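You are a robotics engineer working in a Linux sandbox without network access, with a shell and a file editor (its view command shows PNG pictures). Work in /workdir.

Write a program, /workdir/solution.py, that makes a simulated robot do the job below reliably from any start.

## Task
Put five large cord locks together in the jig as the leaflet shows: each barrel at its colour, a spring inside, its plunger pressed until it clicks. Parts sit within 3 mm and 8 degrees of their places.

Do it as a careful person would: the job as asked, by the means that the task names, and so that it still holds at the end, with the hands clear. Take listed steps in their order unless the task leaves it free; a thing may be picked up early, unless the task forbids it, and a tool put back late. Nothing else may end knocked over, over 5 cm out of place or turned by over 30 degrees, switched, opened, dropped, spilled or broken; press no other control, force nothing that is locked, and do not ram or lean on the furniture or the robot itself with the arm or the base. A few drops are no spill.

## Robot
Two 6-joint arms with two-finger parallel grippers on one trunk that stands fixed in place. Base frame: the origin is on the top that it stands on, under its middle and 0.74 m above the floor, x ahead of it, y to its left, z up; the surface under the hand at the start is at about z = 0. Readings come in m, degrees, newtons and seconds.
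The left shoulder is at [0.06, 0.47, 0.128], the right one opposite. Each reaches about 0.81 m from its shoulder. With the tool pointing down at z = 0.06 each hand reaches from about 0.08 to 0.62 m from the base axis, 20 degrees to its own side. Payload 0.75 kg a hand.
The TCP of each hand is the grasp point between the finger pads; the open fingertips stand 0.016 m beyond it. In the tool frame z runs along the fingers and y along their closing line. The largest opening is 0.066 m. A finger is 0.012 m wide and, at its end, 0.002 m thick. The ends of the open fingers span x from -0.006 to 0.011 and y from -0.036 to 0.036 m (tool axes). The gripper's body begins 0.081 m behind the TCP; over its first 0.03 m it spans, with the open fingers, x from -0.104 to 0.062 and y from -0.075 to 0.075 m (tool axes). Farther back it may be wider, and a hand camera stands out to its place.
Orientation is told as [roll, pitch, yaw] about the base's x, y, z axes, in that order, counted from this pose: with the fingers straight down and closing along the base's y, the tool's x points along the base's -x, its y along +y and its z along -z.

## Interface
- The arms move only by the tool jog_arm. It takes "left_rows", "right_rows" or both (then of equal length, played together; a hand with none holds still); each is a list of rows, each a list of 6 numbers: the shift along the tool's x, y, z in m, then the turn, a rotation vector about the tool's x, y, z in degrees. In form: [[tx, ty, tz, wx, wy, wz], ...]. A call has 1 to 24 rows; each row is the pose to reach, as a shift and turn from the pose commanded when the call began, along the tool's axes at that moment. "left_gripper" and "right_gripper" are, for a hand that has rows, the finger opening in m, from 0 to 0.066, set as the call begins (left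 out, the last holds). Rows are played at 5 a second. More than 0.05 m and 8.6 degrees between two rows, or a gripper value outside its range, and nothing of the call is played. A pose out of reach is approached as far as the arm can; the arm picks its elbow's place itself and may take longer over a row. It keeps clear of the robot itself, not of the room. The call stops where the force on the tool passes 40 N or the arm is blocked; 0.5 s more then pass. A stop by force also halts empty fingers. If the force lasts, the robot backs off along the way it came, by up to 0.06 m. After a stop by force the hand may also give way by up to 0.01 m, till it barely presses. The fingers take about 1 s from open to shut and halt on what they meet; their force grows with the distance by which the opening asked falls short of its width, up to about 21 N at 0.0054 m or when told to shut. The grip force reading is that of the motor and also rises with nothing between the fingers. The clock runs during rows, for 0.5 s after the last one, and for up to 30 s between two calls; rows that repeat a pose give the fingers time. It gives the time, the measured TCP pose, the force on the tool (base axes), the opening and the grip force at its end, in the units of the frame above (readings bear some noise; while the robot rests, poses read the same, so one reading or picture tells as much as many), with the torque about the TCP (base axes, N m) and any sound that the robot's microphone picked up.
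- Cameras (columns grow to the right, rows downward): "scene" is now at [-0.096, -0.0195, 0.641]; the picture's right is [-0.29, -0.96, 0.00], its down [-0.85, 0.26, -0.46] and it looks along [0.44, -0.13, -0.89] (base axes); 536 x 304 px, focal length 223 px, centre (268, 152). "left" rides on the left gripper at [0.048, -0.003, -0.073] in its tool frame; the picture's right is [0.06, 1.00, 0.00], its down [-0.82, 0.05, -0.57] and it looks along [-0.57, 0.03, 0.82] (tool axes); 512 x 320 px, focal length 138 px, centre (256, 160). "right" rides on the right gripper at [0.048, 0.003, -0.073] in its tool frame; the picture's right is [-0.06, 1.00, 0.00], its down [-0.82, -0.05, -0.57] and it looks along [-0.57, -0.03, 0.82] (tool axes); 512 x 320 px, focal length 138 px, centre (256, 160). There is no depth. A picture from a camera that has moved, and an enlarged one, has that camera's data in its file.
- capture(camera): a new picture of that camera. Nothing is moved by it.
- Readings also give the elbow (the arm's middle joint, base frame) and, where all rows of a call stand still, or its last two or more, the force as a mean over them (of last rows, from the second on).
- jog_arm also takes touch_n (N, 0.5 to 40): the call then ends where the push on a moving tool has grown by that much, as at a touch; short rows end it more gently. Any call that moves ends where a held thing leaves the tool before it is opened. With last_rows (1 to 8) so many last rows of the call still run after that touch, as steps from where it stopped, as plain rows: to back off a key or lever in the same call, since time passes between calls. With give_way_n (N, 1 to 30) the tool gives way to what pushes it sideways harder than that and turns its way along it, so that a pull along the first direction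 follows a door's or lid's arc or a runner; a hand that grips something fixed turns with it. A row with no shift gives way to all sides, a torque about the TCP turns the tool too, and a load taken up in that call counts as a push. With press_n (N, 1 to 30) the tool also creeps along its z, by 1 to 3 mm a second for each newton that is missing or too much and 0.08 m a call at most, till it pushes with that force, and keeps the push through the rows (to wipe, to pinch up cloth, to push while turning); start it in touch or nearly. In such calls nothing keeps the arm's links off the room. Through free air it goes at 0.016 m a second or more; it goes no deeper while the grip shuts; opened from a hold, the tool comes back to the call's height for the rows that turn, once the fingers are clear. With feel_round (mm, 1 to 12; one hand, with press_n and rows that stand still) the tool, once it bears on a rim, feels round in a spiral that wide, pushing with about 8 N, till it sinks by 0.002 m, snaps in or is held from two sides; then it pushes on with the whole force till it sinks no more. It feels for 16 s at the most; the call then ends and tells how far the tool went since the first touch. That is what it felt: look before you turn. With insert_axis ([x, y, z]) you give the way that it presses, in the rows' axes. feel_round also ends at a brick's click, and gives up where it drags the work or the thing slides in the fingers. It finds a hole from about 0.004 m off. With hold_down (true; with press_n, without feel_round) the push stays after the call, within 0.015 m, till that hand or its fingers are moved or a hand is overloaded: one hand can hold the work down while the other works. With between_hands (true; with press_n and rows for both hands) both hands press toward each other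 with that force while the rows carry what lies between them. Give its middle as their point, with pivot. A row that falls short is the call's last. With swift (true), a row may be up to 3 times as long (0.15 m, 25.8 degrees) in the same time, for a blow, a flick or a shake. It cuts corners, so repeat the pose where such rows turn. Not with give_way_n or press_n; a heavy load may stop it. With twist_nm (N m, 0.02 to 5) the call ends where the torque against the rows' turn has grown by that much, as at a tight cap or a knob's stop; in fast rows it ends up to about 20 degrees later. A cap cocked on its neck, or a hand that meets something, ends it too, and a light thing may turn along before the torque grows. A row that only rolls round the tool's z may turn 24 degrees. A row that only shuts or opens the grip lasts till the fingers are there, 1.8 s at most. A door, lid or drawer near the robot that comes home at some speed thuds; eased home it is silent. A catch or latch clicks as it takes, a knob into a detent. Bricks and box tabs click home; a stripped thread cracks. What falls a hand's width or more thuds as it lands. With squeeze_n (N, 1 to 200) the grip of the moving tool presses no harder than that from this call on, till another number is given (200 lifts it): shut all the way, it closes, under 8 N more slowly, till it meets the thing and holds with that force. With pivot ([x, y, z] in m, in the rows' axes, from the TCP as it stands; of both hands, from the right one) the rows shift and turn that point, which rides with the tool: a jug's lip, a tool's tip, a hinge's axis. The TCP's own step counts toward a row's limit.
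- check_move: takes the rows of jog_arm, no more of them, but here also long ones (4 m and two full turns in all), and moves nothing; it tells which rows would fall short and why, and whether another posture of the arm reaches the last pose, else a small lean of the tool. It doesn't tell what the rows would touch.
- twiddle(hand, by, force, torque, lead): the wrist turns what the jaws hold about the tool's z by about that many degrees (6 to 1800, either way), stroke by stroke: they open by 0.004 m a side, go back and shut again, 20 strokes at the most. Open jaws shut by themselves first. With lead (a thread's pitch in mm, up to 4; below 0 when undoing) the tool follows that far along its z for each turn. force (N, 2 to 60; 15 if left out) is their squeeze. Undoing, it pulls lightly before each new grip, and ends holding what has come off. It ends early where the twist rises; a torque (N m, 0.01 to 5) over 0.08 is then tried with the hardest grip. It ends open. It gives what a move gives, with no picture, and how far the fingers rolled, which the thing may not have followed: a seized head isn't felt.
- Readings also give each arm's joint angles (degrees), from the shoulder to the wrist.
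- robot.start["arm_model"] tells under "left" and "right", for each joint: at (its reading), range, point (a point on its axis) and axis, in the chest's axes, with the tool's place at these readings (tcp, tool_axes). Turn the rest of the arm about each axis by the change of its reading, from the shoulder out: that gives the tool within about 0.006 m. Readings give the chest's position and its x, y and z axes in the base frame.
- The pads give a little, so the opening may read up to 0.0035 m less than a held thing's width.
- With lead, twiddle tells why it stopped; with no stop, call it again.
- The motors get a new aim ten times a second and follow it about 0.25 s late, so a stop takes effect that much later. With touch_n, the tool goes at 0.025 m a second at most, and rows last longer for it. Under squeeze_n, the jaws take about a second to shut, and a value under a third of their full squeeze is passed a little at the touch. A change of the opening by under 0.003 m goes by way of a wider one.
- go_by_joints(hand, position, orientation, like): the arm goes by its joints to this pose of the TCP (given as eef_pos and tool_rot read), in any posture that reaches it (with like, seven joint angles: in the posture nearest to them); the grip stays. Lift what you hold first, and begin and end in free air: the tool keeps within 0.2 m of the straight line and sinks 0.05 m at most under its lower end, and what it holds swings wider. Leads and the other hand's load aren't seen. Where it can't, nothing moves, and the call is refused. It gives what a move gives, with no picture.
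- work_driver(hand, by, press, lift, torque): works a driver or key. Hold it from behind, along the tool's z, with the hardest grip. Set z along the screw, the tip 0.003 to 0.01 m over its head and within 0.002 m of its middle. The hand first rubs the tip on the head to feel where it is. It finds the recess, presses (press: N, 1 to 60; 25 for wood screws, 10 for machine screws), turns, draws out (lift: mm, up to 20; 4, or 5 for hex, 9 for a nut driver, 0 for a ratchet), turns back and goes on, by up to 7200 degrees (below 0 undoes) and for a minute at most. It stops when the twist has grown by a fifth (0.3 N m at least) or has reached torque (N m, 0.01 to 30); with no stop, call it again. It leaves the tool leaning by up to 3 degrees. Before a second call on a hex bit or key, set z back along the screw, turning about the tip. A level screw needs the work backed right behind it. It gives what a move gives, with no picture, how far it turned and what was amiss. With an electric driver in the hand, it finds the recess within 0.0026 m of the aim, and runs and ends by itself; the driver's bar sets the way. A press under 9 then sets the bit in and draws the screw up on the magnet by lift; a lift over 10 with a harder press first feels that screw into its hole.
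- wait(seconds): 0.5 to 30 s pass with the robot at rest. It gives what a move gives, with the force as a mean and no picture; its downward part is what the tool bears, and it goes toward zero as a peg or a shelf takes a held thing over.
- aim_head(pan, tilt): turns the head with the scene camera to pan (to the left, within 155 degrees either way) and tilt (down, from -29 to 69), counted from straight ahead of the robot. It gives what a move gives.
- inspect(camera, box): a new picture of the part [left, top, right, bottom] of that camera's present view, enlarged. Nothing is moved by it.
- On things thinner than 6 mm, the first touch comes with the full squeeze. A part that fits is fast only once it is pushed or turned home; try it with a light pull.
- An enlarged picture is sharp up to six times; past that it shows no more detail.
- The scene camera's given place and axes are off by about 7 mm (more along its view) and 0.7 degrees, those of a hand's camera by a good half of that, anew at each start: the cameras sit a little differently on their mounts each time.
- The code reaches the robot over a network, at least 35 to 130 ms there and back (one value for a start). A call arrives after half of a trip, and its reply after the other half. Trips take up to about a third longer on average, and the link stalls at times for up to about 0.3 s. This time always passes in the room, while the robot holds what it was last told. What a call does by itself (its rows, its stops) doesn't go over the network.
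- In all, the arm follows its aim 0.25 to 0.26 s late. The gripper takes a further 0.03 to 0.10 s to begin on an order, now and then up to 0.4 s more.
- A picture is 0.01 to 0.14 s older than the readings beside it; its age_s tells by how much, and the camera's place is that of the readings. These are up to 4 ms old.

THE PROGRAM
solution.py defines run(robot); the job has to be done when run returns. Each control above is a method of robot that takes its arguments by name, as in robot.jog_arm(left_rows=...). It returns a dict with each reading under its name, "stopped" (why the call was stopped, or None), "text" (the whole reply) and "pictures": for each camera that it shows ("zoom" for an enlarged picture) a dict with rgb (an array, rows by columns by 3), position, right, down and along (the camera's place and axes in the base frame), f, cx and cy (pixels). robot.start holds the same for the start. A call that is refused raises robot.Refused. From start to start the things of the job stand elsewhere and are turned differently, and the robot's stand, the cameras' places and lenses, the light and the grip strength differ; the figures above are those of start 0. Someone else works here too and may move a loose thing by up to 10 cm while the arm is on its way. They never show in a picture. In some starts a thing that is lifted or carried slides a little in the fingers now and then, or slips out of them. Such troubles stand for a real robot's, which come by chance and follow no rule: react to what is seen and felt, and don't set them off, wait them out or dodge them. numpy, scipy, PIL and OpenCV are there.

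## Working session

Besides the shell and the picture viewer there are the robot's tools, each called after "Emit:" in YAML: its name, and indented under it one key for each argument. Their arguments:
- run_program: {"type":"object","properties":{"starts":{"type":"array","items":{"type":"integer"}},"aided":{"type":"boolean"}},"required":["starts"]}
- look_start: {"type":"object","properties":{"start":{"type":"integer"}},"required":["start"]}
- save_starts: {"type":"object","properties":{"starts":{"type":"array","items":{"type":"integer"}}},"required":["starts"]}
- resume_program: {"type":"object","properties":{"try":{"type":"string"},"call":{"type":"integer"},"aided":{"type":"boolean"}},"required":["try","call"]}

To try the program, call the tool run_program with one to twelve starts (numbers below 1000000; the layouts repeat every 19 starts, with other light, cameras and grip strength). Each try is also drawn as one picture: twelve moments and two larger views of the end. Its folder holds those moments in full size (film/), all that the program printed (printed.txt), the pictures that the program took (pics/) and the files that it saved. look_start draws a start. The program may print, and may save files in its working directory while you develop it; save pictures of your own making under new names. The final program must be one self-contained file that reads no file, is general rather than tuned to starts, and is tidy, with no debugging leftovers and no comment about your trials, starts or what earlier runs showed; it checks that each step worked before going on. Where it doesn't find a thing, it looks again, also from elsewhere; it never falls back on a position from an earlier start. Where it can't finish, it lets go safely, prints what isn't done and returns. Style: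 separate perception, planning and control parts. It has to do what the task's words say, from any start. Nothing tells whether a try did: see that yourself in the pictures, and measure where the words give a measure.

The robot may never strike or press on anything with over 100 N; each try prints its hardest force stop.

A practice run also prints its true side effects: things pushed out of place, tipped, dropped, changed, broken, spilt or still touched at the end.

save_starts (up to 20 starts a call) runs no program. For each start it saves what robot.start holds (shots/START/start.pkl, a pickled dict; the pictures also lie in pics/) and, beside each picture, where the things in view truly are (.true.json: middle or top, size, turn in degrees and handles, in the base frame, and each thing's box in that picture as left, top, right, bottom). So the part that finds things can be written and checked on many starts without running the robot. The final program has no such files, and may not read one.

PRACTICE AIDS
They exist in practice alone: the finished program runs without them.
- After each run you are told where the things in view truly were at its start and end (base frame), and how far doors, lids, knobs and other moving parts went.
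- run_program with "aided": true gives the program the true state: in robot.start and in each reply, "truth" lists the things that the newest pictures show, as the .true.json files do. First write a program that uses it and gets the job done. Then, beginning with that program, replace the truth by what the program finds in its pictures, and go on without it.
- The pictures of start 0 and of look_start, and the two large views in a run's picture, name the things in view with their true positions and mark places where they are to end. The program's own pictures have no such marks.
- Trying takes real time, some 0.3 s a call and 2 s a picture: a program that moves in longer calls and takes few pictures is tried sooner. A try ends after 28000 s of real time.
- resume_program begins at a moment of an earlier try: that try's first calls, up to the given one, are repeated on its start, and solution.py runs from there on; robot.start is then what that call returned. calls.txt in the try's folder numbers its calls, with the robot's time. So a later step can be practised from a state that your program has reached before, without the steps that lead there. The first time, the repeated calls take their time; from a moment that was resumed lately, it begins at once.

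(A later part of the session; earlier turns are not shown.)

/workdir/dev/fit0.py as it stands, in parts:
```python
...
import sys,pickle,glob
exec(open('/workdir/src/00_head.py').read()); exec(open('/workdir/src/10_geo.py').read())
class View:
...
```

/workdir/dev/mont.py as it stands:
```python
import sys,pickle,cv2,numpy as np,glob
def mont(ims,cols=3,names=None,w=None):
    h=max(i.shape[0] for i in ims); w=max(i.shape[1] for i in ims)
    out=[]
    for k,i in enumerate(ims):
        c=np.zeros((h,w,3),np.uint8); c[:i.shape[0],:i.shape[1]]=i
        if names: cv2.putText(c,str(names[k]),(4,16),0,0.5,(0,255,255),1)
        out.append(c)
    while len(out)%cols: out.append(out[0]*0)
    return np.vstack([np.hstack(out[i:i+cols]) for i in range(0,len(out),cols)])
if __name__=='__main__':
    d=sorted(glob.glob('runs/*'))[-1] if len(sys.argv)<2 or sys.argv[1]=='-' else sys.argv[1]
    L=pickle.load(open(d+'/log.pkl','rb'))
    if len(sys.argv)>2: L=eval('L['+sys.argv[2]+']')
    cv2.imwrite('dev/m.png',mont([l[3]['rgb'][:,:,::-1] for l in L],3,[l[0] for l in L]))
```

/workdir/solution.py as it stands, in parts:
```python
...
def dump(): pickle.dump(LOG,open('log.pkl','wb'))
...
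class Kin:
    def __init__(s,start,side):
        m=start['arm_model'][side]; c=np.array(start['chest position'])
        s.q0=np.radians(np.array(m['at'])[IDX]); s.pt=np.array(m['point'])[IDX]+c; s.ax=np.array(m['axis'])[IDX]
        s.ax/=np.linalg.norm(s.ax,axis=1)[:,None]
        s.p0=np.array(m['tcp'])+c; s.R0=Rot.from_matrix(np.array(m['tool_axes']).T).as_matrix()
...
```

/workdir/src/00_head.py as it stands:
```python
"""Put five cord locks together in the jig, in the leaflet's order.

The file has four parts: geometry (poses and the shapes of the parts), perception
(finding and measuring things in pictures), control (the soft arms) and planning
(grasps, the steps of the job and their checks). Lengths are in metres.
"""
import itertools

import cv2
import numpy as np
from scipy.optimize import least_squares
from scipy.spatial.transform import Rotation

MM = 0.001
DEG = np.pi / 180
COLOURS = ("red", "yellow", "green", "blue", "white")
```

View /workdir/dev/m.png

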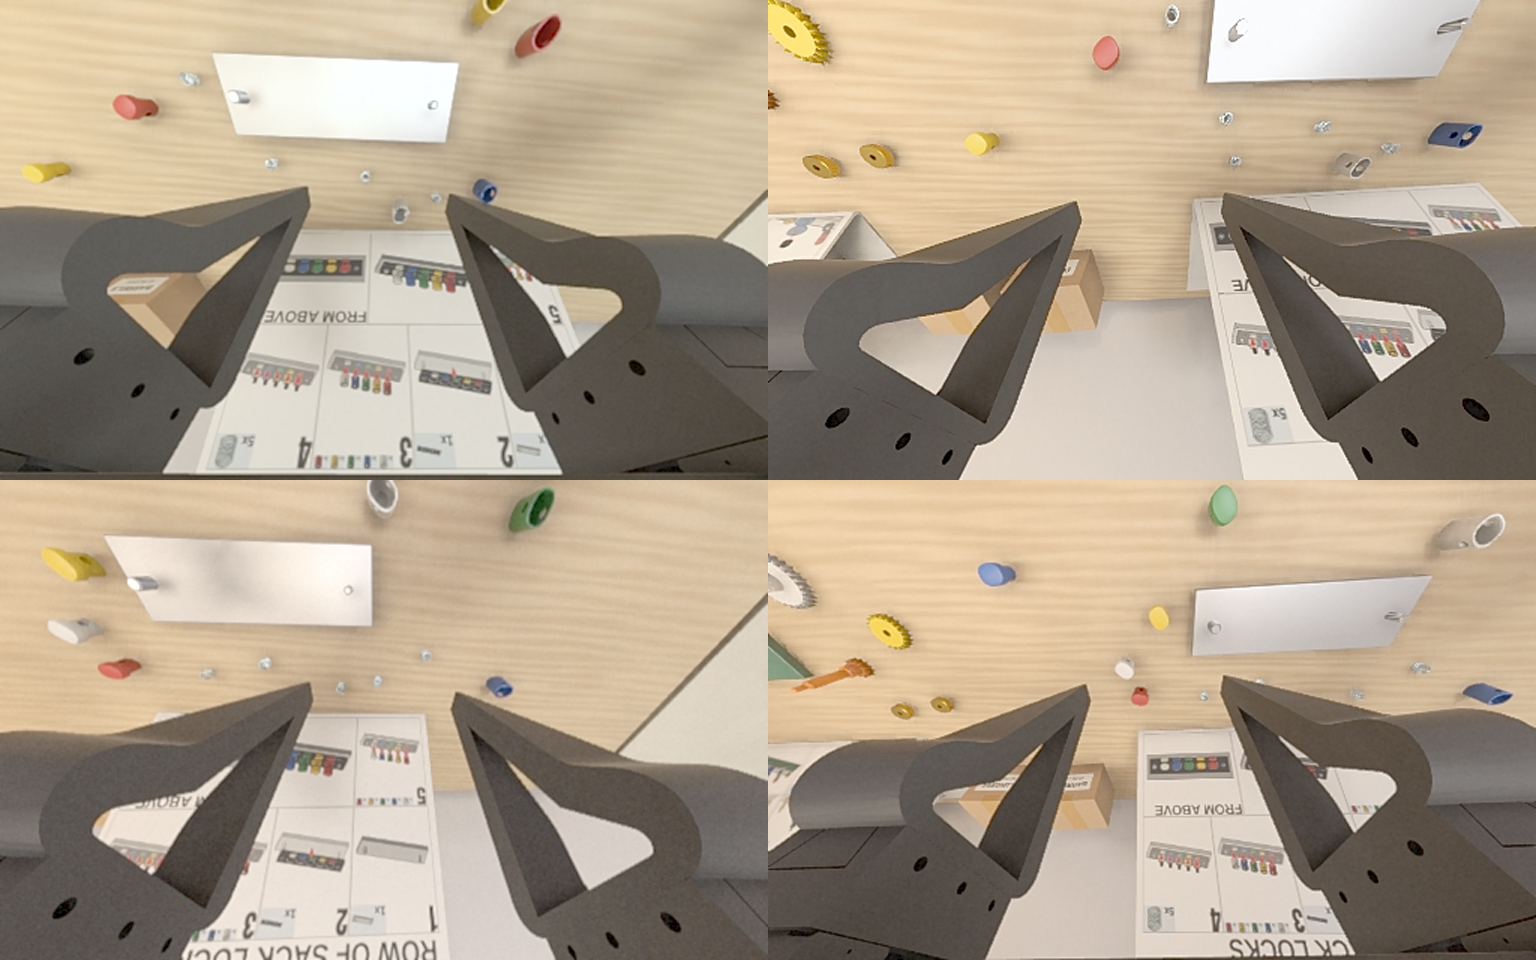

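```bash
cd /workdir; python3 - <<'E'
import re
s=open('src/10_geo.py').read()
s=s.replace("    return Rotation.from_matrix(R).as_rotvec()","    return cv2.Rodrigues(np.ascontiguousarray(R))[0].ravel()")
open('src/10_geo.py','w').write(s)
import cv2,numpy as np
from scipy.spatial.transform import Rotation as R
for a in (1e-7,1e-6,1e-5,1e-4,1e-3,3.14):
    M=R.from_rotvec([a,0,0]).as_matrix(); print(a,cv2.Rodrigues(M)[0].ravel())
E
cat > src/10_geo.py <<'E'
# ----------------------------------------------------------------------------------
# Geometry: poses
# ----------------------------------------------------------------------------------

def pose(position=(0, 0, 0), rotation=None):
    T = np.eye(4)
    T[:3, 3] = position
    if rotation is not None:
        T[:3, :3] = rotation
    return T


def turn(vector):
    return cv2.Rodrigues(np.asarray(vector, float))[0]


def turn_vector(R):
    sine = np.array([R[2, 1] - R[1, 2], R[0, 2] - R[2, 0], R[1, 0] - R[0, 1]]) / 2
    cosine, size = (np.trace(R) - 1) / 2, np.sqrt(sine @ sine)
    if cosine < -0.9:
        return Rotation.from_matrix(R).as_rotvec()
    return sine * np.arctan2(size, cosine) / max(size, 1e-12)


def flat(x, y, z=0.0, yaw=0.0):
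    """The pose of something upright."""
    return pose((x, y, z), turn((0, 0, yaw)))


def inverse(T):
    return pose(-T[:3, :3].T @ T[:3, 3], T[:3, :3].T)


def carry(T, points):
    return np.asarray(points) @ T[:3, :3].T + T[:3, 3]


def nudge(step):
    """The pose made of a shift and a rotation vector."""
    return pose(step[:3], turn(step[3:]))


def difference(A, B):
    """Shift and rotation vector that lead from A to B, in A's axes."""
    D = inverse(A) @ B
    return np.concatenate([D[:3, 3], turn_vector(D[:3, :3])])


def yaw_of(T):
    return np.arctan2(T[1, 0], T[0, 0])


def tilt_of(T):
    return np.arccos(np.clip(T[2, 2], -1, 1))


def wrap(angle, period=2 * np.pi):
    return (angle + period / 2) % period - period / 2


def norm(v):
    return np.linalg.norm(v, axis=-1)


def unit(v):
    return v / np.maximum(norm(v)[..., None], 1e-12)


def raised(T, height):
    return pose((0, 0, height)) @ T


def levelled(T, z=0.0):
    return flat(T[0, 3], T[1, 3], z, yaw_of(T))


def spread(shift, angle):
    """Six uncertainties, from millimetres and degrees."""
    return np.concatenate([np.broadcast_to(shift, 3) * MM, np.broadcast_to(angle, 3) * DEG])


E
cat > src/20_edges.py <<'E'
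# ----------------------------------------------------------------------------------
# Geometry: shapes, as points along their edges (drawn in millimetres)
# ----------------------------------------------------------------------------------

def oval(a, b, z, power=2.0, x=0.0, y=0.0, corners=32):
    t = (np.arange(corners) + 0.5) * 2 * np.pi / corners
    c, s = np.cos(t), np.sin(t)
    r = (abs(c) ** power + abs(s) ** power) ** (-1 / power)
    return np.c_[x + a * r * c, y + b * r * s, np.full(corners, z)]


def oblong(a, b, z, x=0.0, y=0.0):
    return np.array([(x + a, y - b, z), (x + a, y + b, z), (x - a, y + b, z), (x - a, y - b, z)])


def through(a, b, z, power=2.0, x=0.0, y=0.0, clear=True):
    """A test whether sight lines pass through a level oval, or else past it."""
    def test(points, eye):
        share = (z - points[:, 2:]) / (eye[2] - points[:, 2:])
        crossing = (points + share * (eye - points))[:, :2]
        inside = (abs((crossing - (x, y)) / (a, b)) ** power).sum(1) < 1
        return (inside == clear) | (share[:, 0] <= 0) | (share[:, 0] >= 1)
    return test


class Edges:
    """Points along straight pieces, each with the normals of the two faces that meet there."""

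    def __init__(self, starts, ends, faces, sharp, spacing, test=None):
        counts = np.maximum(np.round(norm(ends - starts) / spacing), 1).astype(int)
        piece = np.repeat(np.arange(len(starts)), counts)
        share = np.concatenate([(np.arange(n) + 0.5) / n for n in counts])[:, None]
        self.points = starts[piece] + share * (ends - starts)[piece]
        self.tangents = unit(ends - starts)[piece]
        self.faces, self.sharp, self.test = faces[piece], sharp[piece], test

    def seen(self, eye):
        facing = (self.faces * (eye - self.points)[:, None]).sum(2) > 0
        shown = (facing[:, 0] != facing[:, 1]) | (facing[:, 0] & self.sharp)
        return shown & self.test(self.points, eye) if self.test else shown


def skin(loops, spacing, test=None, soft=(), hidden=()):
    """The edges of a surface over level loops: upward for a body, downward for a hole.

    Soft loops show only as an outline, hidden ones not at all.
    """
    loops = np.array(loops, float)
    ahead = np.roll(loops, -1, 1)
    along, middle = ahead - loops, (ahead + loops) / 2
    bands = unit(np.cross(along[:-1] + along[1:], middle[1:] - middle[:-1]))
    rise = np.sign(np.diff(loops[:, 0, 2]))
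    caps = [np.broadcast_to((0, 0, s), bands[:1].shape) for s in (-rise[0], rise[-1])]
    capped = np.concatenate([caps[0], bands, caps[1]])
    pieces = []
    for i in set(range(len(loops))) - set(hidden):
        sharp = np.full(len(loops[i]), i not in soft)
        pieces.append((loops[i], ahead[i], np.stack([capped[i], capped[i + 1]], 1), sharp))
    for i, band in enumerate(bands):
        faces = np.stack([np.roll(band, 1, 0), band], 1)
        if abs(loops[i + 1, 0, 2] - loops[i, 0, 2]) > spacing:
            pieces.append((loops[i], loops[i + 1], faces, faces.prod(1).sum(1) < 0.5))
    return Edges(*map(np.concatenate, zip(*pieces)), spacing, test)


def marks(corners, spacing, normal=(0, 0, 1)):
    """A line drawn on a face."""
    corners = np.array(corners, float)
    n = len(corners) - 1
    faces = np.broadcast_to(np.array(normal, float), (n, 2, 3))
    return Edges(corners[:-1], corners[1:], faces, np.ones(n, bool), spacing)


class Shape:
    """The edges of a thing, and the corners of the convex lumps with which it hides others."""

    def __init__(self, groups, lumps=()):
        self.groups = groups
        self.points = np.concatenate([g.points for g in groups]) * MM
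        self.tangents = np.concatenate([g.tangents for g in groups])
        self.lumps = [np.concatenate(lump) * MM for lump in lumps]

    def seen(self, eye):
        return np.concatenate([g.seen(eye / MM) for g in self.groups])


E
cat > src/30_view.py <<'E'
# ----------------------------------------------------------------------------------
# Perception: fitting shapes to the edges in a picture
# ----------------------------------------------------------------------------------

def camera_pose(picture):
    axes = np.array([picture[name] for name in ("right", "down", "along")]).T
    return pose(picture["position"], Rotation.from_matrix(axes).as_matrix())


class View:
    """A picture with its camera: `read` is where the robot puts it, `place` where it is."""

    def __init__(self, picture, rig, joints=None):
        self.rgb, self.f = np.asarray(picture["rgb"]), picture["f"]
        self.centre = np.array([picture["cx"], picture["cy"]]) - 0.5
        self.size = np.array(self.rgb.shape[1::-1])
        self.read, self.rig, self.joints = camera_pose(picture), rig, joints
        self.tone = cv2.GaussianBlur(16 * np.sqrt(self.rgb.astype(np.float32) + 8), (0, 0), 0.8)
        self.covered = np.zeros(self.rgb.shape[:2], np.uint8)
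        self.update()

    def update(self):
        self.place = self.rig.place(self.read, self.joints)
        self.back = inverse(self.place)

    def pixels(self, points):
        local = carry(self.back, points)
        return local[..., :2] / np.maximum(local[..., 2:], MM) * self.f + self.centre

    def ground(self, pixels, z=0.0):
        """Where the sight lines of these pixels come down to the height z."""
        slopes = (np.asarray(pixels) - self.centre) / self.f
        rays = np.insert(slopes, 2, 1.0, axis=-1) @ self.place[:3, :3].T
        eye = self.place[:3, 3]
        return eye + rays * (z - eye[2]) / np.minimum(rays[..., 2:], -1e-3)

    def scale(self, T):
        """Pixels to a metre at this pose."""
        return self.f / norm(T[:3, 3] - self.place[:3, 3])

    def cover(self, shape, T, margin=1.0 * MM):
        """Leave out what lies behind this shape."""
        width = int(min(2 * margin * self.scale(T) + 3, 60))
        for lump in shape.lumps:
            corners = np.clip(self.pixels(carry(T, lump)), -9000, 9000)
            hull = cv2.convexHull(np.round(corners).astype(np.int32))
            cv2.fillConvexPoly(self.covered, hull, 1)
            cv2.polylines(self.covered, [hull], True, 1, width)

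    def shows(self, pixels):
        inside = ((pixels > 3) & (pixels < self.size - 4)).all(-1)
        index = np.where(inside[..., None], pixels + 0.5, 0).astype(int)
        return inside & (self.covered[index[..., 1], index[..., 0]] == 0)

    def sample(self, image, pixels):
        grid = pixels.astype(np.float32).reshape(len(pixels), -1, 2)
        values = cv2.remap(image, grid, None, cv2.INTER_LINEAR, borderMode=cv2.BORDER_REPLICATE)
        return values.reshape(*pixels.shape[:-1], -1)

    def outline(self, shape, T):
        """The edge points of a shape that face the camera, their pixels and their normals."""
        seen = shape.seen(carry(inverse(T), self.place[:3, 3]))
        points = shape.points[seen]
        pixels = self.pixels(carry(T, points))
        tangents = unit(self.pixels(carry(T, points + 1e-4 * shape.tangents[seen])) - pixels)
        return points, pixels, tangents[:, ::-1] * (1, -1)

    def steps(self, pixels, normals, reach):
        """The steps in colour along each normal: how far off they lie, and how strong."""
        offsets = np.arange(-reach - 1, reach + 1.01, 0.5)
        across = offsets[None, :, None, None] * normals[:, None, None]
        along = np.array([-2.0, 0, 2])[:, None] * (normals[:, ::-1] * (-1, 1))[:, None, None]
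        profile = self.sample(self.tone, pixels[:, None, None] + across + along).mean(2)
        slope = norm(profile[:, 2:] - profile[:, :-2])
        a, b, c = slope[:, :-2], slope[:, 1:-1], slope[:, 2:]
        peak = (b > a) & (b >= c)
        where = offsets[2:-2] + 0.25 * (a - c) / np.minimum(a - 2 * b + c, -1e-6)
        return np.where(peak, where, 0), np.where(peak, b, 0)

    def motion(self, T, points, normals):
        """How fast edge points move along their normals as the pose is nudged."""
        local = carry(self.back @ T, points)
        depth = local[:, 2:]
        push = np.c_[normals, -(normals * local[:, :2] / depth).sum(1)] * self.f / depth
        push = push @ (self.back @ T)[:3, :3]
        return np.c_[push, np.cross(points, push)]


class Fit(NamedTuple):
    pose: np.ndarray
    quality: float
    covariance: np.ndarray


def fit(view, shape, guess, slack, blurs=(4, 2.5, 1.5, 1), start=None, faint=5.0):
    """Pull a shape onto the picture's edges; slack tells how far it may be from the guess."""
    T, prior = guess if start is None else start, np.diag(slack ** -2.0)
    for blur in blurs:
        points, pixels, normals = view.outline(shape, T)
        shown = view.shows(pixels)
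        if shown.sum() < 12:
            return Fit(guess, 0.0, np.diag(slack ** 2))
        points, pixels, normals = points[shown], pixels[shown], normals[shown]
        where, strength = view.steps(pixels, normals, int(3 * blur + 1))
        strength = strength ** 2 / (strength ** 2 + faint ** 2)
        for _ in range(6):
            gaps = where - ((view.pixels(carry(T, points)) - pixels) * normals).sum(1)[:, None]
            match = strength * np.exp(-0.5 * (gaps / blur) ** 2)
            total = match.sum(1)
            weight = total / (total + 0.2) / blur ** 2
            gap = (match * gaps).sum(1) / (total + 1e-9)
            J = view.motion(T, points, normals)
            H = J.T @ (J * weight[:, None]) + prior
            T = T @ nudge(np.linalg.solve(H, J.T @ (weight * gap) - prior @ difference(guess, T)))
    return Fit(T, match.max(1).mean(), np.linalg.inv(H))


def edge_maps(tone, blur, faint):
    """For eight directions, how near each pixel is to an edge of that direction."""
    gx, gy = cv2.Sobel(tone, cv2.CV_32F, 1, 0) / 8, cv2.Sobel(tone, cv2.CV_32F, 0, 1) / 8
    xx, xy, yy = (cv2.GaussianBlur(v.sum(2), (0, 0), 1.0) for v in (gx * gx, gx * gy, gy * gy))
    disc = cv2.getStructuringElement(cv2.MORPH_ELLIPSE, (2 * int(blur) + 1,) * 2)
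    maps = []
    for angle in np.arange(8) * np.pi / 4:
        power = np.maximum((xx - yy) * np.cos(angle) + 2 * xy * np.sin(angle), 0)
        edge = power / (power + faint ** 2) * (power / (xx + yy + 1e-6)) ** 2
        maps.append(cv2.GaussianBlur(cv2.dilate(edge.astype(np.float32), disc), (0, 0), blur / 2))
    return np.array(maps)


def search(view, shape, starts, reach, slack, blur=3.0, faint=5.0, keep=3):
    """Slide a shape from each start over a grid that reaches so far; the best fit."""
    maps = edge_maps(view.tone, blur, faint)
    step = 1.5 * blur / view.scale(starts[0])
    counts = np.ceil(np.array(reach) / (step * np.array([1, 1, 2]))).astype(int)
    axes = [np.linspace(-r, r, 2 * n + 1) for r, n in zip(reach, counts)]
    shifts = np.stack(np.meshgrid(*axes), -1).reshape(-1, 3)
    found = []
    for T in starts:
        points, _, normals = view.outline(shape, T)
        every = slice(None, None, len(points) // 120 + 1)
        ways = np.round(np.arctan2(normals[every, 1], normals[every, 0]) * 8 / np.pi).astype(int) % 8
        pixels = view.pixels(carry(T, points[every]) + shifts[:, None])
        shown = view.shows(pixels)
        index = np.where(shown[..., None], pixels + 0.5, 0).astype(int)
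        scores = np.where(shown, maps[ways, index[..., 1], index[..., 0]], 0.2).mean(1)
        found.append((scores.max(), pose(shifts[scores.argmax()]) @ T))
    found.sort(key=lambda item: -item[0])
    blurs = (1.3 * blur, blur, (blur + 1) / 2, 1.3, 1)
    fits = [fit(view, shape, T, slack, blurs, faint=faint) for _, T in found[:keep]]
    return max(fits, key=lambda f: f.quality)


def turned(T, angles):
    """The pose turned about the vertical by each of these degrees."""
    return [pose(T[:3, 3], turn((0, 0, a * DEG)) @ T[:3, :3]) for a in angles]


E
cat > src/35_calib.py <<'E'
# ----------------------------------------------------------------------------------
# Perception: where the cameras and the hands truly are
# ----------------------------------------------------------------------------------

class Chain:
    """The six joints of an arm, from the robot's own model of it."""

    def __init__(self, start, side):
        model = start["arm_model"][side]
        self.used = [i for i, (low, high) in enumerate(model["range"]) if high > low]
        self.home, self.limits = (np.array(model[key])[self.used] * DEG for key in ("at", "range"))
        self.points = np.array(model["point"])[self.used] + start["chest position"]
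        self.axes = unit(np.array(model["axis"])[self.used])
        axes = Rotation.from_matrix(np.array(model["tool_axes"]).T).as_matrix()
        self.tool = pose(np.add(model["tcp"], start["chest position"]), axes)
        self.shoulder = self.points[1]

    def walk(self, joints):
        """The tool's pose, and each joint's point and axis."""
        R, shift, points, axes = np.eye(3), np.zeros(3), [], []
        for point, axis, angle in zip(self.points, self.axes, joints - self.home):
            points.append(R @ point + shift)
            axes.append(R @ axis)
            R = R @ turn(axis * angle)
            shift = points[-1] - R @ point
        return pose(shift, R) @ self.tool, np.array(points), np.array(axes)

    def forward(self, joints):
        return self.walk(joints)[0]

    def jacobian(self, joints):
        T, points, axes = self.walk(joints)
        return T, np.c_[np.cross(axes, T[:3, 3] - points), axes].T

    def solve(self, target, joints=None):
        """The joint angles for a pose of the tool, or None."""
        if joints is None:
            joints = self.home.copy()
            now, then = (T[:2, 3] - self.shoulder[:2] for T in (self.tool, target))
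            swing = wrap(np.arctan2(then[1], then[0]) - np.arctan2(now[1], now[0]))
            joints[0] += swing * self.axes[0, 2]
            joints[5] += wrap(yaw_of(target) - yaw_of(self.tool) - swing) * np.sign(self.axes[5, 2])
        for _ in range(40):
            T, J = self.jacobian(joints)
            gap = np.r_[target[:3, 3] - T[:3, 3], turn_vector(target[:3, :3] @ T[:3, :3].T)]
            if abs(gap).max() < 1e-6:
                return wrap(joints)
            step = np.linalg.solve(J.T @ J + 1e-7 * np.eye(6), J.T @ gap)
            joints = joints + step * min(1, 0.3 / abs(step).max())
            joints[2] = max(joints[2], self.limits[2, 0])
        return None

    def levers(self, joints):
        """About how hard the arm's own weight turns each joint."""
        T, points, axes = self.walk(joints)
        masses = np.array([points[2], (points[2] + points[4]) / 2, (points[4] + T[:3, 3]) / 2])
        borne = np.array([[1, 1, 1], [1, 1, 1], [0, 1, 1], [0, 0, 1], [0, 0, 1], [0, 0, 0]])
        arms = ((borne * (0.25, 0.35, 0.4))[..., None] * (masses - points[:, None])).sum(1)
        return axes[:, 1] * arms[:, 0] - axes[:, 0] * arms[:, 1]


class Rig:
    """A camera's flaws: how it sits and, on an arm, the joints' offsets and their sag."""

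    def __init__(self, chain=None):
        self.chain = chain
        if chain is None:
            slack = spread((7, 7, 12), 0.8)
        else:
            slack = np.r_[spread((3, 3, 6), 0.6), np.full(6, 2.5 * DEG), np.full(4, 5 * DEG)]
        self.flaws, self.expected = np.zeros(len(slack)), np.zeros(len(slack))
        self.trust = np.diag(slack ** -2.0)

    def offsets(self, joints, flaws=None):
        flaws = self.flaws if flaws is None else flaws
        return flaws[6:12] + np.r_[0, flaws[12:], 0] * self.chain.levers(joints)

    def correction(self, joints, flaws=None):
        """What leads from a pose as read to the true one."""
        true = self.chain.forward(joints + self.offsets(joints, flaws))
        return true @ inverse(self.chain.forward(joints))

    def place(self, read, joints, flaws=None):
        flaws = self.flaws if flaws is None else flaws
        seated = read @ nudge(flaws[:6])
        return seated if self.chain is None else self.correction(joints, flaws) @ seated


class Sighting(NamedTuple):
    rig: Rig
    read: np.ndarray
    joints: np.ndarray
    landmark: object
    seen: np.ndarray
    weight: np.ndarray


class Calibration:
    """Finds the flaws that make all sightings agree on things standing on the table."""

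    def __init__(self, rigs):
        self.rigs, self.sightings, self.landmarks = rigs, [], {}

    def add(self, view, landmark, found):
        covariance = 2 * found.covariance + np.diag(spread(0.3, 0.15) ** 2)
        weight = np.linalg.inv(np.linalg.cholesky(covariance))
        seen = view.back @ found.pose
        self.sightings.append(Sighting(view.rig, view.read, view.joints, landmark, seen, weight))
        self.landmarks.setdefault(landmark, np.r_[found.pose[:2, 3], yaw_of(found.pose)])

    def pose_of(self, landmark):
        x, y, yaw = self.landmarks[landmark]
        return flat(x, y, 0, yaw)

    @staticmethod
    def misfit(s, values):
        place = s.rig.place(s.read, s.joints, values[3:])
        return s.weight @ difference(place @ s.seen, flat(values[0], values[1], 0, values[2]))

    def solve(self, rounds=3):
        blocks = {**{rig: rig.flaws for rig in self.rigs}, **self.landmarks}
        ends = np.cumsum([len(block) for block in blocks.values()])
        slots = {key: np.arange(end - len(blocks[key]), end) for key, end in zip(blocks, ends)}
        for _ in range(rounds):
            H, pull = np.eye(ends[-1]), np.zeros(ends[-1])
            for rig in self.rigs:
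                H[np.ix_(slots[rig], slots[rig])] += rig.trust
                pull[slots[rig]] += rig.trust @ (rig.expected - rig.flaws)
            for s in self.sightings:
                values = np.r_[blocks[s.landmark], s.rig.flaws]
                slot = np.r_[slots[s.landmark], slots[s.rig]]
                misfit = self.misfit(s, values)
                J = np.array([self.misfit(s, values + d) - misfit
                              for d in 1e-5 * np.eye(len(values))]) / 1e-5
                belief = 1 / np.sqrt(1 + misfit @ misfit / 9)
                H[np.ix_(slot, slot)] += belief * J @ J.T
                pull[slot] -= belief * J @ misfit
            step = np.linalg.solve(H, pull)
            for key, block in blocks.items():
                block += step[slots[key]]


E
cat > src/50_control.py <<'E'
# ----------------------------------------------------------------------------------
# Control: an arm with soft joints
# ----------------------------------------------------------------------------------

DOWN = pose(rotation=np.diag([-1.0, 1.0, -1.0]))


class Trouble(Exception):
    """A step did not work."""


class Arm:
    """Moves a hand to true poses, allowing for the arm's flaws, its sag and its friction."""

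    SLACK = np.array([0.8, 2.2, 1.3, 1.2, 1.2, 1.2]) * DEG

    def __init__(self, robot, side):
        self.robot, self.side = robot, side
        self.chain = Chain(robot.start, side)
        self.rig = Rig(self.chain)
        self.note(robot.start)
        self.command, self.lead = self.read, np.zeros(6)
        picture = robot.start["pictures"][side]
        self.mount = inverse(self.read) @ camera_pose(picture)
        self.lens = picture

    def note(self, reply):
        angles = Rotation.from_euler("xyz", reply[self.side + "_tool_rot"], degrees=True)
        self.read = pose(reply[self.side + "_eef_pos"], angles.as_matrix()) @ DOWN
        self.joints = np.array(reply[self.side + "_joint angles"])[self.chain.used] * DEG
        self.width = reply[self.side + "_grip_width"]
        self.force = np.array(reply[self.side + "_wrist_force"])
        self.reply = reply

    @property
    def tool(self):
        return self.rig.correction(self.joints) @ self.read

    def joints_for(self, target):
        """The joint readings at which the tool truly has this pose."""
        joints = self.chain.solve(target)
        if joints is None:
            raise Trouble(f"the {self.side} arm can't reach there")
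        return joints - self.rig.offsets(joints)

    def play(self, poses, opening=None, **options):
        """Command these poses in turn; false if the arm was stopped."""
        path = [self.command]
        for T in poses:
            begin = path[-1]
            step = difference(begin, T)
            count = int(max(norm(step[:3]) / 0.045, norm(step[3:]) / (8 * DEG))) + 1
            path += [begin @ nudge(step * (i + 1) / count) for i in range(count)]
        if opening is not None:
            options[self.side + "_gripper"] = opening
        for first in range(1, len(path), 24):
            piece = path[first:first + 24]
            rows = [difference(self.command, T) / (1, 1, 1, DEG, DEG, DEG) for T in piece]
            options[self.side + "_rows"] = np.round(rows, 6).tolist()
            self.note(self.robot.jog_arm(**options))
            self.command = piece[-1]
            if self.reply["stopped"]:
                self.command = self.read
                return False
        return True

    def way_to(self, goal):
        """Commands along a straight line, with the wrist turning the way that it can."""
        begin = self.chain.solve(self.command, self.joints)
        begin = self.joints if begin is None else begin
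        a, b = self.command[:3, 3], self.chain.forward(goal)[:3, 3]
        count = int(max(norm(b - a) / 0.04, abs(goal - begin).max() / (8 * DEG))) + 1
        return [pose(a + s * (b - a), self.chain.forward(begin + s * (goal - begin))[:3, :3])
                for s in np.arange(1, count + 1) / count]

    def move(self, target, hold=0, **options):
        path = self.way_to(self.joints_for(target) + self.lead)
        return self.play(path + path[-1:] * hold, **options)

    def land(self, target, **options):
        """Come onto a pose with every joint turning its usual way, so that friction repeats."""
        goal = self.joints_for(target) + self.lead
        J = self.chain.jacobian(goal)[1]
        back = np.linalg.solve(J, (0, 0, 10 * MM, 0, 0, 0))
        back = np.copysign(np.clip(abs(back), self.SLACK, 2 * self.SLACK), back)
        back[[0, 3, 5]] = self.SLACK[[0, 3, 5]] * (1, -np.sign(J[:3, 0] @ J[:3, 3]), 1)
        ending = [self.chain.forward(goal + share * back) for share in (1, 0.5, 0, 0, 0)]
        return self.play(self.way_to(goal + back) + ending, **options)

    def learn(self, target, gain):
        tool = self.tool
        gap = np.r_[target[:3, 3] - tool[:3, 3], turn_vector(target[:3, :3] @ tool[:3, :3].T)]
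        J = self.chain.jacobian(self.joints + self.rig.offsets(self.joints))[1]
        self.lead = np.clip(self.lead + gain * np.linalg.solve(J, gap), -6 * DEG, 6 * DEG)

    def settle(self, target, within, tries=8, **options):
        """Land until the tool is that near the pose, sideways; false if it never is."""
        for attempt in range(tries):
            self.land(target, **options)
            gap = self.tool[:3, 3] - target[:3, 3]
            angle = norm(difference(target, self.tool)[3:])
            miss = max(norm(gap[:2]), abs(gap[2]) / 3, angle * 0.04)
            if miss < within:
                return True
            self.learn(target, 1.0 if miss > 2.5 * MM and attempt < 2 else 0.5)
        return False

    def look(self, points=None, margin=0.0):
        """A picture from the hand's camera, enlarged round these points."""
        box = None
        if points is not None:
            box = zoom_box(View(self.lens, self.rig, self.joints), self.read @ self.mount, points, margin)
        return snapshot(self.robot, self.side, box, self.rig, self.joints)


def zoom_box(view, read, points, margin):
    """The part of a camera's picture that holds these points, at most six times enlarged."""
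    view.read = read
    view.update()
    pixels = np.clip(view.pixels(points), 0, view.size)
    pad = margin * view.scale(pose(np.mean(points, 0)))
    low, high = pixels.min(0) - pad, pixels.max(0) + pad
    size = view.size * np.clip(((high - low) / view.size).max(), 1 / 6, 1)
    corner = np.clip((low + high - size) / 2, 0, view.size - size)
    return np.round(np.r_[corner, corner + size]).astype(int).tolist()


def snapshot(robot, camera, box, rig, joints=None):
    if box is None:
        return View(robot.capture(camera=camera)["pictures"][camera], rig, joints)
    return View(robot.inspect(camera=camera, box=box)["pictures"]["zoom"], rig, joints)


E
sed -i 's/^import itertools/import itertools\nfrom typing import NamedTuple/' src/00_head.py
cat > src/25_parts.py <<'E'
def plate_shape():
    pitch, top = 36.0, 14.0
    groups = [skin([oblong(117, 23.5, z) for z in (0, top)], 4)]
    for x in pitch * np.arange(-2, 3):
        tab = [(x - 10, -23, top), (x - 10, -13.6, top), (x + 10, -13.6, top), (x + 10, -23, top)]
        loops = [oval(a, b, z, 2.5, x, 2.5, 24) for a, b, z in ((13.3, 10.3, top - 1), (13.3, 10.3, 0))]
        groups += [marks(tab, 2.5), skin(loops, 20, through(13.4, 10.4, top - 1, 2.5, x, 2.5), soft=(0, 1))]
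    return Shape(groups, [[oblong(117, 23.5, z) for z in (0, top)]])
PLATE = plate_shape()
E
cat > dev/build.sh <<'E'
#!/bin/bash
# usage: build.sh [extra files...]  -> solution.py
cd /workdir; cat src/[0-5]*.py "$@" > solution.py; python3 -c "import ast;ast.parse(open('solution.py').read())"
E
chmod +x dev/build.sh
cat > dev/x_data.py <<'E'
import pickle
LOG=[]
def truth(robot,name):
    return [flat(*t['centre'][:2],0,t['yaw']*DEG) for t in TR if t['name']==name]
def viewpoint(point,yaw,lean,roll,dist,x=0.02):
    R=turn((0,0,yaw*DEG))@DOWN[:3,:3]@turn((0,lean*DEG,0))@turn((roll*DEG,0,0))
    return pose(np.array(point)-R@(x,0,dist),R)
def ok(a,T):
    q=a.chain.solve(T)
    return q is not None and q[2]>20*DEG and abs(q[5])<160*DEG
def keep(tag,a,v,T=None):
    LOG.append(dict(tag=tag,side=a.side,rgb=v.rgb,f=v.f,c=v.centre,read=v.read,joints=v.joints,width=a.width,T=T,mount=a.mount))
def run(robot):
    global TR
    np.set_printoptions(precision=1,suppress=True,linewidth=200)
    A={s:Arm(robot,s) for s in ('left','right')}
    park={s:flat(0.25,g*0.42,0.25)@DOWN for s,g in (('left',1),('right',-1))}
    for s in A: A[s].move(park[s])
    robot.aim_head(pan=0,tilt=62); robot.wait(seconds=1)
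    r=robot.capture(camera='scene'); TR=r['truth']; scene=[r['pictures']['scene']]
    cal=Calibration([a.rig for a in A.values()])
    Tp=truth(robot,'nest plate')[0]; Tb=truth(robot,'jig base')[0]
    cal.landmarks['plate']=np.r_[Tp[:2,3],yaw_of(Tp)]
    box=lambda a,b,h: np.concatenate([oblong(a,b,z) for z in (0,h)])*MM
    for s,a in A.items():
        g=1 if s=='left' else -1
        for k,(yaw,lean,roll,d,dy) in enumerate([(0,0,0,.1,0.03),(-45,-15,0,.1,0.03),(-90,-20,0,.1,0.03),(-135,0,15,.12,0.05),(0,-20,15,.09,0),(0,15,-15,.12,0.05),(45,10,-15,.1,0.05),(90,15,0,.1,0.05)]):
            T=viewpoint(Tp[:3,3]+(0,g*dy,0.014),g*yaw,lean,g*roll,d)
            if not ok(a,T): continue
            a.land(T)
            Tp=cal.pose_of('plate')
            v=a.look(carry(Tp,box(117,23.5,14)),0.025)
            f=search(v,PLATE,turned(Tp,range(-6,7,2)),(.025,.025,.012),spread(20,5),4,10)
            print(s,k,round(f.quality,2),difference(Tp,f.pose)/spread(1,1),'lag',(a.tool[:3,3]-T[:3,3])/MM); keep('plate',a,v,Tp)
            if f.quality>0.4: cal.add(v,'plate',f); cal.solve()
        print(a.rig.flaws/np.r_[spread(1,1),[DEG]*10])
        for w in (0.066,0.045,0.025,0.008):
            a.play([a.command]*6,opening=w)
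            v=snapshot(robot,s,[156,105,356,230],a.rig,a.joints); keep('fingers',a,v)
        a.play([a.command]*2,opening=0.066)
        for k,(yaw,lean,roll,d,dy) in enumerate([(0,0,0,.11,0.03),(-45,-20,0,.1,0.03),(-90,-25,0,.08,0.08),(0,-35,15,.09,0),(-150,-10,25,.12,0.05)]):
            T=viewpoint(Tb[:3,3]+(0,g*dy,0.018),g*yaw,lean,g*roll,d)
            if not ok(a,T): continue
            a.land(T); keep('base',a,a.look(carry(Tb,box(125,37.5,18)),0.01),Tb)
            if k in (1,2,3):
                P=Tb@flat(0.103*np.sign(-g*Tb[1,0])*-1,0)
                keep('pin',a,a.look(carry(P,box(20,20,38)),0.005),Tb)
        names=['red lock barrel','white lock barrel','yellow lock barrel','large coil spring'] if s=='left' else ['red lock plunger','white lock plunger','yellow lock plunger']
        for n in names:
            for P in [P for P in truth(robot,n) if ok(a,viewpoint(P[:3,3],0,0,0,0.1))][:1]:
                a.move(pose(a.tool[:3,3]*(1,1,0)+(0,0,0.13),a.tool[:3,:3]))
                for k,(yaw,lean,d,x) in enumerate([(0,0,.06,.04),(0,0,.045,0.0),(-60,-15,.06,0),(60,-30,.07,0.0)]):
                    T=viewpoint(P[:3,3]+(0,0,0.025),g*yaw,lean,0,d,x)
                    if not ok(a,T): continue
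                    a.settle(T,0.003,2); keep(n,a,a.look(carry(P,box(14,14,32) if 'lock' in n else box(6,6,15)),0.006),P)
        a.move(pose(a.tool[:3,3]*(1,1,0)+(0,0,0.15),a.tool[:3,:3])); a.move(park[s])
    pickle.dump((LOG,robot.start,{s:a.rig.flaws for s,a in A.items()},TR),open('log.pkl','wb'))
E
dev/build.sh dev/x_data.py; python3 - <<'E'
import pickle,time
exec(open('/workdir/solution.py').read())
class R: start=pickle.load(open('/workdir/shots/1/start.pkl','rb'))
for s in ('left','right'):
    a=Arm(R,s)
    for p,y in (((0.25,0.42,0.25),0),((0.05,0.3,0.03),100),((0.34,0.0,0.05),-90),((0.34,-0.03,0.05),90),((0.34,-0.05,0.05),170)):
        g=1 if s=='left' else -1
        t=time.time(); q=a.chain.solve(flat(p[0],g*p[1],p[2],g*y*DEG)@DOWN); print(s,None if q is None else (q/DEG).round(1),round(time.time()-t,4),None if q is None else a.chain.levers(q).round(2))
print(len(PLATE.points))
E
```

```text
1e-07 [0. 0. 0.]
1e-06 [0. 0. 0.]
1e-05 [0. 0. 0.]
0.0001 [9.99999997e-05 0.00000000e+00 0.00000000e+00]
0.001 [0.001 0.    0.   ]
3.14 [3.14 0.   0.  ]
left [ 14.8 -30.7 114.3   0.   96.4  14.7] 0.0034 [ 0.    0.07  0.17 -0.   -0.   -0.  ]
left [  93.4  -21.4  153.    -0.    48.3 -166.6] 0.0038 [0.   0.08 0.13 0.   0.   0.  ]
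left [ 59.2  44.2  55.8  -0.   80.1 -30.8] 0.0024 [ 0.    0.42  0.17  0.   -0.    0.  ]
left [ 60.8  52.1  40.8   0.   87.  150.7] 0.0027 [ 0.    0.45  0.17 -0.    0.    0.  ]
left [  61.7   61.6   22.4   -0.    96.  -128.3] 0.0036 [ 0.    0.46  0.17  0.   -0.    0.  ]
right [ 14.7 -30.7 114.3   0.   96.4  14.7] 0.0033 [ 0.    0.07  0.17  0.   -0.    0.  ]
right [  93.5  -21.4  153.    -0.    48.3 -166.6] 0.0039 [-0.    0.07  0.13  0.    0.    0.  ]
right [ 59.2  44.1  55.9  -0.   80.  -30.8] 0.0024 [ 0.    0.42  0.17  0.   -0.    0.  ]
right [ 60.8  52.1  40.9   0.   87.  150.7] 0.0028 [0.   0.45 0.17 0.   0.   0.  ]
right [  61.7   61.5   22.6   -0.    95.9 -128.3] 0.0034 [ 0.    0.46  0.17  0.   -0.    0.  ]
616
```

Emit:
run_program:
  starts: [1,8]
  aided: true

```text
start 1: the program ran to its end; ended at 250 s after 146 calls; force stops 0; side effects: none; picture: runs/012_start1/film.png
truly, at the start (base frame, m): jig base middle [0.34, 0.005, 0.019], turned -90.0 degrees; nest plate middle [0.156, -0.019, 0.007], turned -94.0 degrees; red lock barrel middle [0.261, 0.274, 0.016], turned -126.0 degrees; large coil spring middle [0.347, 0.175, 0.008], turned 13.0 degrees; yellow lock barrel middle [0.208, 0.136, 0.016], turned 124.0 degrees; green lock barrel middle [0.38, 0.314, 0.016], turned 140.0 degrees; large coil spring middle [0.461, -0.05, 0.008], turned 12.0 degrees; blue lock barrel middle [0.356, 0.213, 0.016], turned -160.0 degrees; large coil spring middle [0.422, 0.013, 0.008], turned -102.0 degrees; white lock barrel middle [0.442, 0.177, 0.016], turned 127.0 degrees; large coil spring middle [0.419, -0.074, 0.008], turned 141.0 degrees; red lock plunger middle [0.417, -0.227, 0.016], turned -150.0 degrees; yellow lock plunger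 middle [0.381, -0.273, 0.016], turned -41.0 degrees; green lock plunger middle [0.291, -0.255, 0.016], turned 162.0 degrees; blue lock plunger middle [0.275, -0.315, 0.016], turned 94.0 degrees; white lock plunger middle [0.409, -0.148, 0.016], turned -145.0 degrees
truly, at the end (base frame, m): jig base middle [0.264, 0.03, 0.019], turned -93.0 degrees; nest plate middle [0.156, -0.019, 0.007], turned -94.0 degrees; red lock barrel middle [0.261, 0.274, 0.016], turned -126.0 degrees; yellow lock barrel middle [0.208, 0.136, 0.016], turned 124.0 degrees; green lock barrel middle [0.38, 0.314, 0.016], turned 140.0 degrees; blue lock barrel middle [0.356, 0.213, 0.016], turned -160.0 degrees; large coil spring middle [0.422, 0.013, 0.008], turned -102.0 degrees; white lock barrel middle [0.442, 0.177, 0.016], turned 127.0 degrees; large coil spring middle [0.419, -0.074, 0.008], turned 141.0 degrees; red lock plunger middle [0.417, -0.227, 0.016], turned -150.0 degrees; yellow lock plunger middle [0.381, -0.273, 0.016], turned -41.0 degrees; green lock plunger middle [0.291, -0.255, 0.016], turned 162.0 degrees; blue lock plunger middle [0.275, -0.315, 0.016], turned 94.0 degrees; white lock plunger middle [0.409, -0.148, 0.016], turned -145.0 degrees; idler gear middle [0.33, -0.515, 0.005], turned -90.0 degrees; large gear middle [0.27, -0.6, 0.018], turned -90.0 degrees
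left 0 0.8 [18.2 -3.9  0.3  2.9 -2.5  0.7] lag [1.3 1.6 1.4]
left 1 0.62 [-1.9  1.3 -1.4  1.9 -1.   0. ] lag [ 0.5 -0.1  4.8]
left 2 0.78 [-1.9 -0.5 -0.1 -0.7  0.6 -0.1] lag [0.4 0.6 2.1]
left 3 0.58 [ 0.2 -1.4 -0.8 -1.2 -0.2  0.1] lag [1.5 0.4 3.5]
left 4 0.77 [-0.2 -0.7  0.1 -1.2 -0.5 -0.3] lag [ 0.4 -1.5  2.1]
left 5 0.72 [ 0.1 -0.1  0.3 -0.2  0.1 -0.1] lag [  1.3  -1.  -12. ]
left 6 0.71 [ 0.  -0.3 -0.4 -1.   0.2 -0.1] lag [ 1.6 -1.3  4.8]
[ 0.8  3.8 -0.7  0.2 -0.4 -0.2 -0.   0.5 -0.4  1.6  3.6 -1.3 -0.   0.5  1.2  1. ]
right 0 0.78 [-8.4  4.5  9.8  0.2  1.6 -1.9] lag [-0.1  0.5  5.5]
right 1 0.73 [ 5.   2.8 -2.4 -0.9 -0.1  0.2] lag [0.3 0.  4.8]
right 2 0.84 [-2.   0.9  2.2 -0.3  0.1 -0.4] lag [-0.4  1.4  4.5]
right 3 0.67 [-0.7 -0.1  0.   1.2  0.1  0.2] lag [0.6 0.5 4.3]
right 4 0.83 [ 0.2  0.4 -0.6 -0.7  0.1 -0.1] lag [0.6 0.8 3.7]
right 5 0.74 [-0.4 -0.4  0.9 -0.2 -0.1  0.1] lag [-0.6  2.2  5.5]
right 6 0.67 [-0.2 -1.8 -2.8 -4.1 -1.3  0.5] lag [2.2 0.6 5.9]
[ 2.5  1.2  7.3 -0.1  0.4  0.1  0.8  0.2  0.2 -1.3  1.1 -1.4  0.1  1.2  1.1 -2.3]

start 8: the program ran to its end; ended at 273 s after 150 calls; force stops 0; side effects: none; picture: runs/012_start8/film.png
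truly, at the start (base frame, m): jig base middle [0.29, -0.045, 0.019], turned -90.0 degrees; nest plate middle [0.121, -0.04, 0.007], turned -72.0 degrees; red lock barrel middle [0.309, 0.355, 0.016], turned -52.0 degrees; large coil spring middle [0.384, 0.083, 0.008], turned 13.0 degrees; yellow lock barrel middle [0.242, 0.247, 0.016], turned -160.0 degrees; large coil spring middle [0.377, 0.027, 0.008], turned 41.0 degrees; green lock barrel middle [0.106, 0.204, 0.016], turned 82.0 degrees; large coil spring middle [0.387, -0.117, 0.008], turned -75.0 degrees; blue lock barrel middle [0.411, 0.184, 0.016], turned -114.0 degrees; large coil spring middle [0.356, -0.011, 0.008], turned -159.0 degrees; white lock barrel middle [0.339, 0.184, 0.016], turned 149.0 degrees; large coil spring middle [0.372, -0.15, 0.008], turned 129.0 degrees; red lock plunger middle [0.343, -0.203, 0.016], turned -179.0 degrees; yellow lock plunger middle [0.127, -0.203, 0.016], turned -174.0 degrees; green lock plunger middle [0.214, -0.156, 0.016], turned 32.0 degrees; blue lock plunger middle [0.17, -0.241, 0.016], turned -89.0 degrees
truly, at the end (base frame, m): jig base middle [0.29, -0.045, 0.019], turned -90.0 degrees; nest plate middle [0.121, -0.04, 0.007], turned -72.0 degrees; red lock barrel middle [0.309, 0.355, 0.016], turned -52.0 degrees; large coil spring middle [0.384, 0.083, 0.008], turned 13.0 degrees; yellow lock barrel middle [0.242, 0.247, 0.016], turned -160.0 degrees; large coil spring middle [0.377, 0.027, 0.008], turned 41.0 degrees; green lock barrel middle [0.106, 0.204, 0.016], turned 82.0 degrees; large coil spring middle [0.387, -0.117, 0.008], turned -75.0 degrees; blue lock barrel middle [0.411, 0.184, 0.016], turned -114.0 degrees; large coil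 spring middle [0.356, -0.011, 0.008], turned -159.0 degrees; white lock barrel middle [0.339, 0.184, 0.016], turned 149.0 degrees; large coil spring middle [0.372, -0.15, 0.008], turned 129.0 degrees; red lock plunger middle [0.429, -0.244, 0.016], turned -179.0 degrees; yellow lock plunger middle [0.127, -0.203, 0.016], turned -174.0 degrees; green lock plunger middle [0.214, -0.156, 0.016], turned 32.0 degrees; blue lock plunger middle [0.17, -0.241, 0.016], turned -89.0 degrees
left 0 0.68 [-10.6  -8.6   4.3  -5.3   1.7   3.2] lag [ 1.2 -0.9  5.3]
left 1 0.64 [-0.6  0.5 -1.6 -0.1  0.1  0.1] lag [-0.2  0.2  3.4]
left 2 0.63 [ 1.4 -0.2  0.6 -2.1 -0.7  0.1] lag [-0.  -0.4  5.4]
left 3 0.52 [-3.4  3.  -2.1  1.9  0.6 -0.2] lag [  0.4  -0.2 -11.9]
left 4 0.67 [-0.5  0.8 -0.1 -0.2  0.2  0. ] lag [-0.1 -0.6  4.7]
left 5 0.62 [ 0.1 -0.2  0.3 -0.7 -0.2  0. ] lag [ -0.1  -1.  -12. ]
left 6 0.59 [ 0.7 -0.7  0.1 -0.8  0.2 -0.2] lag [ 0.3 -1.1  5.2]
[-0.1  0.8  0.2 -0.3  0.   0.1 -0.   0.2 -0.2 -5.8 -1.1 -0.5  0.8 -0.1  1.1  0. ]
right 0 0.7 [  7.7 -10.6  -5.    1.2  -1.6  -2.1] lag [1.1 2.1 4.2]
right 1 0.68 [-6.   0.6  2.4 -0.1  0.2 -0.1] lag [0.7 1.6 3.7]
right 2 0.69 [ 1.6  0.2 -0.5  1.3 -0.5 -0.1] lag [ 0.3 -0.4  3.3]
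right 3 0.59 [ 0.9 -0.  -0.6 -2.9  0.3 -0.3] lag [1.7 1.2 3.7]
right 4 0.72 [ 0.7 -0.8 -0.6 -1.   0.3  0.2] lag [0.5 0.6 3. ]
right 5 0.66 [ 0.7  0.3  0.3 -0.5  0.   0.1] lag [-0.2  0.4  3.3]
right 6 0.64 [-0.2  0.2 -0.1 -0.3 -0.2  0.3] lag [1.2 0.8 4.2]
[-0.5 -2.8 -7.3 -0.1  0.  -0.1 -0.9  0.9 -0.8  2.2 -0.6 -1.9 -1.1  1.  -5.2  4. ]
```

```bash
cd /workdir; cat > dev/mt.py <<'E'
import sys,pickle,cv2; sys.path.insert(0,'/workdir/dev')
from mont import mont
L=pickle.load(open(sys.argv[1]+'/log.pkl','rb'))[0]
S=[(i,l) for i,l in enumerate(L) if any(t in l['tag'] for t in sys.argv[2].split(','))]
if len(sys.argv)>3: S=eval('S['+sys.argv[3]+']')
cv2.imwrite('dev/m.png',mont([cv2.resize(l['rgb'][:,:,::-1],None,fx=.75,fy=.75,interpolation=cv2.INTER_AREA) for i,l in S],4,[f"{i} {l['tag']} {l['f']:.0f}" for i,l in S]))
E
python3 dev/mt.py runs/012_start8 base,pin,fingers; cp dev/m.png dev/a.png; python3 dev/mt.py runs/012_start1 lock,spring
```

```text
(no output)
```

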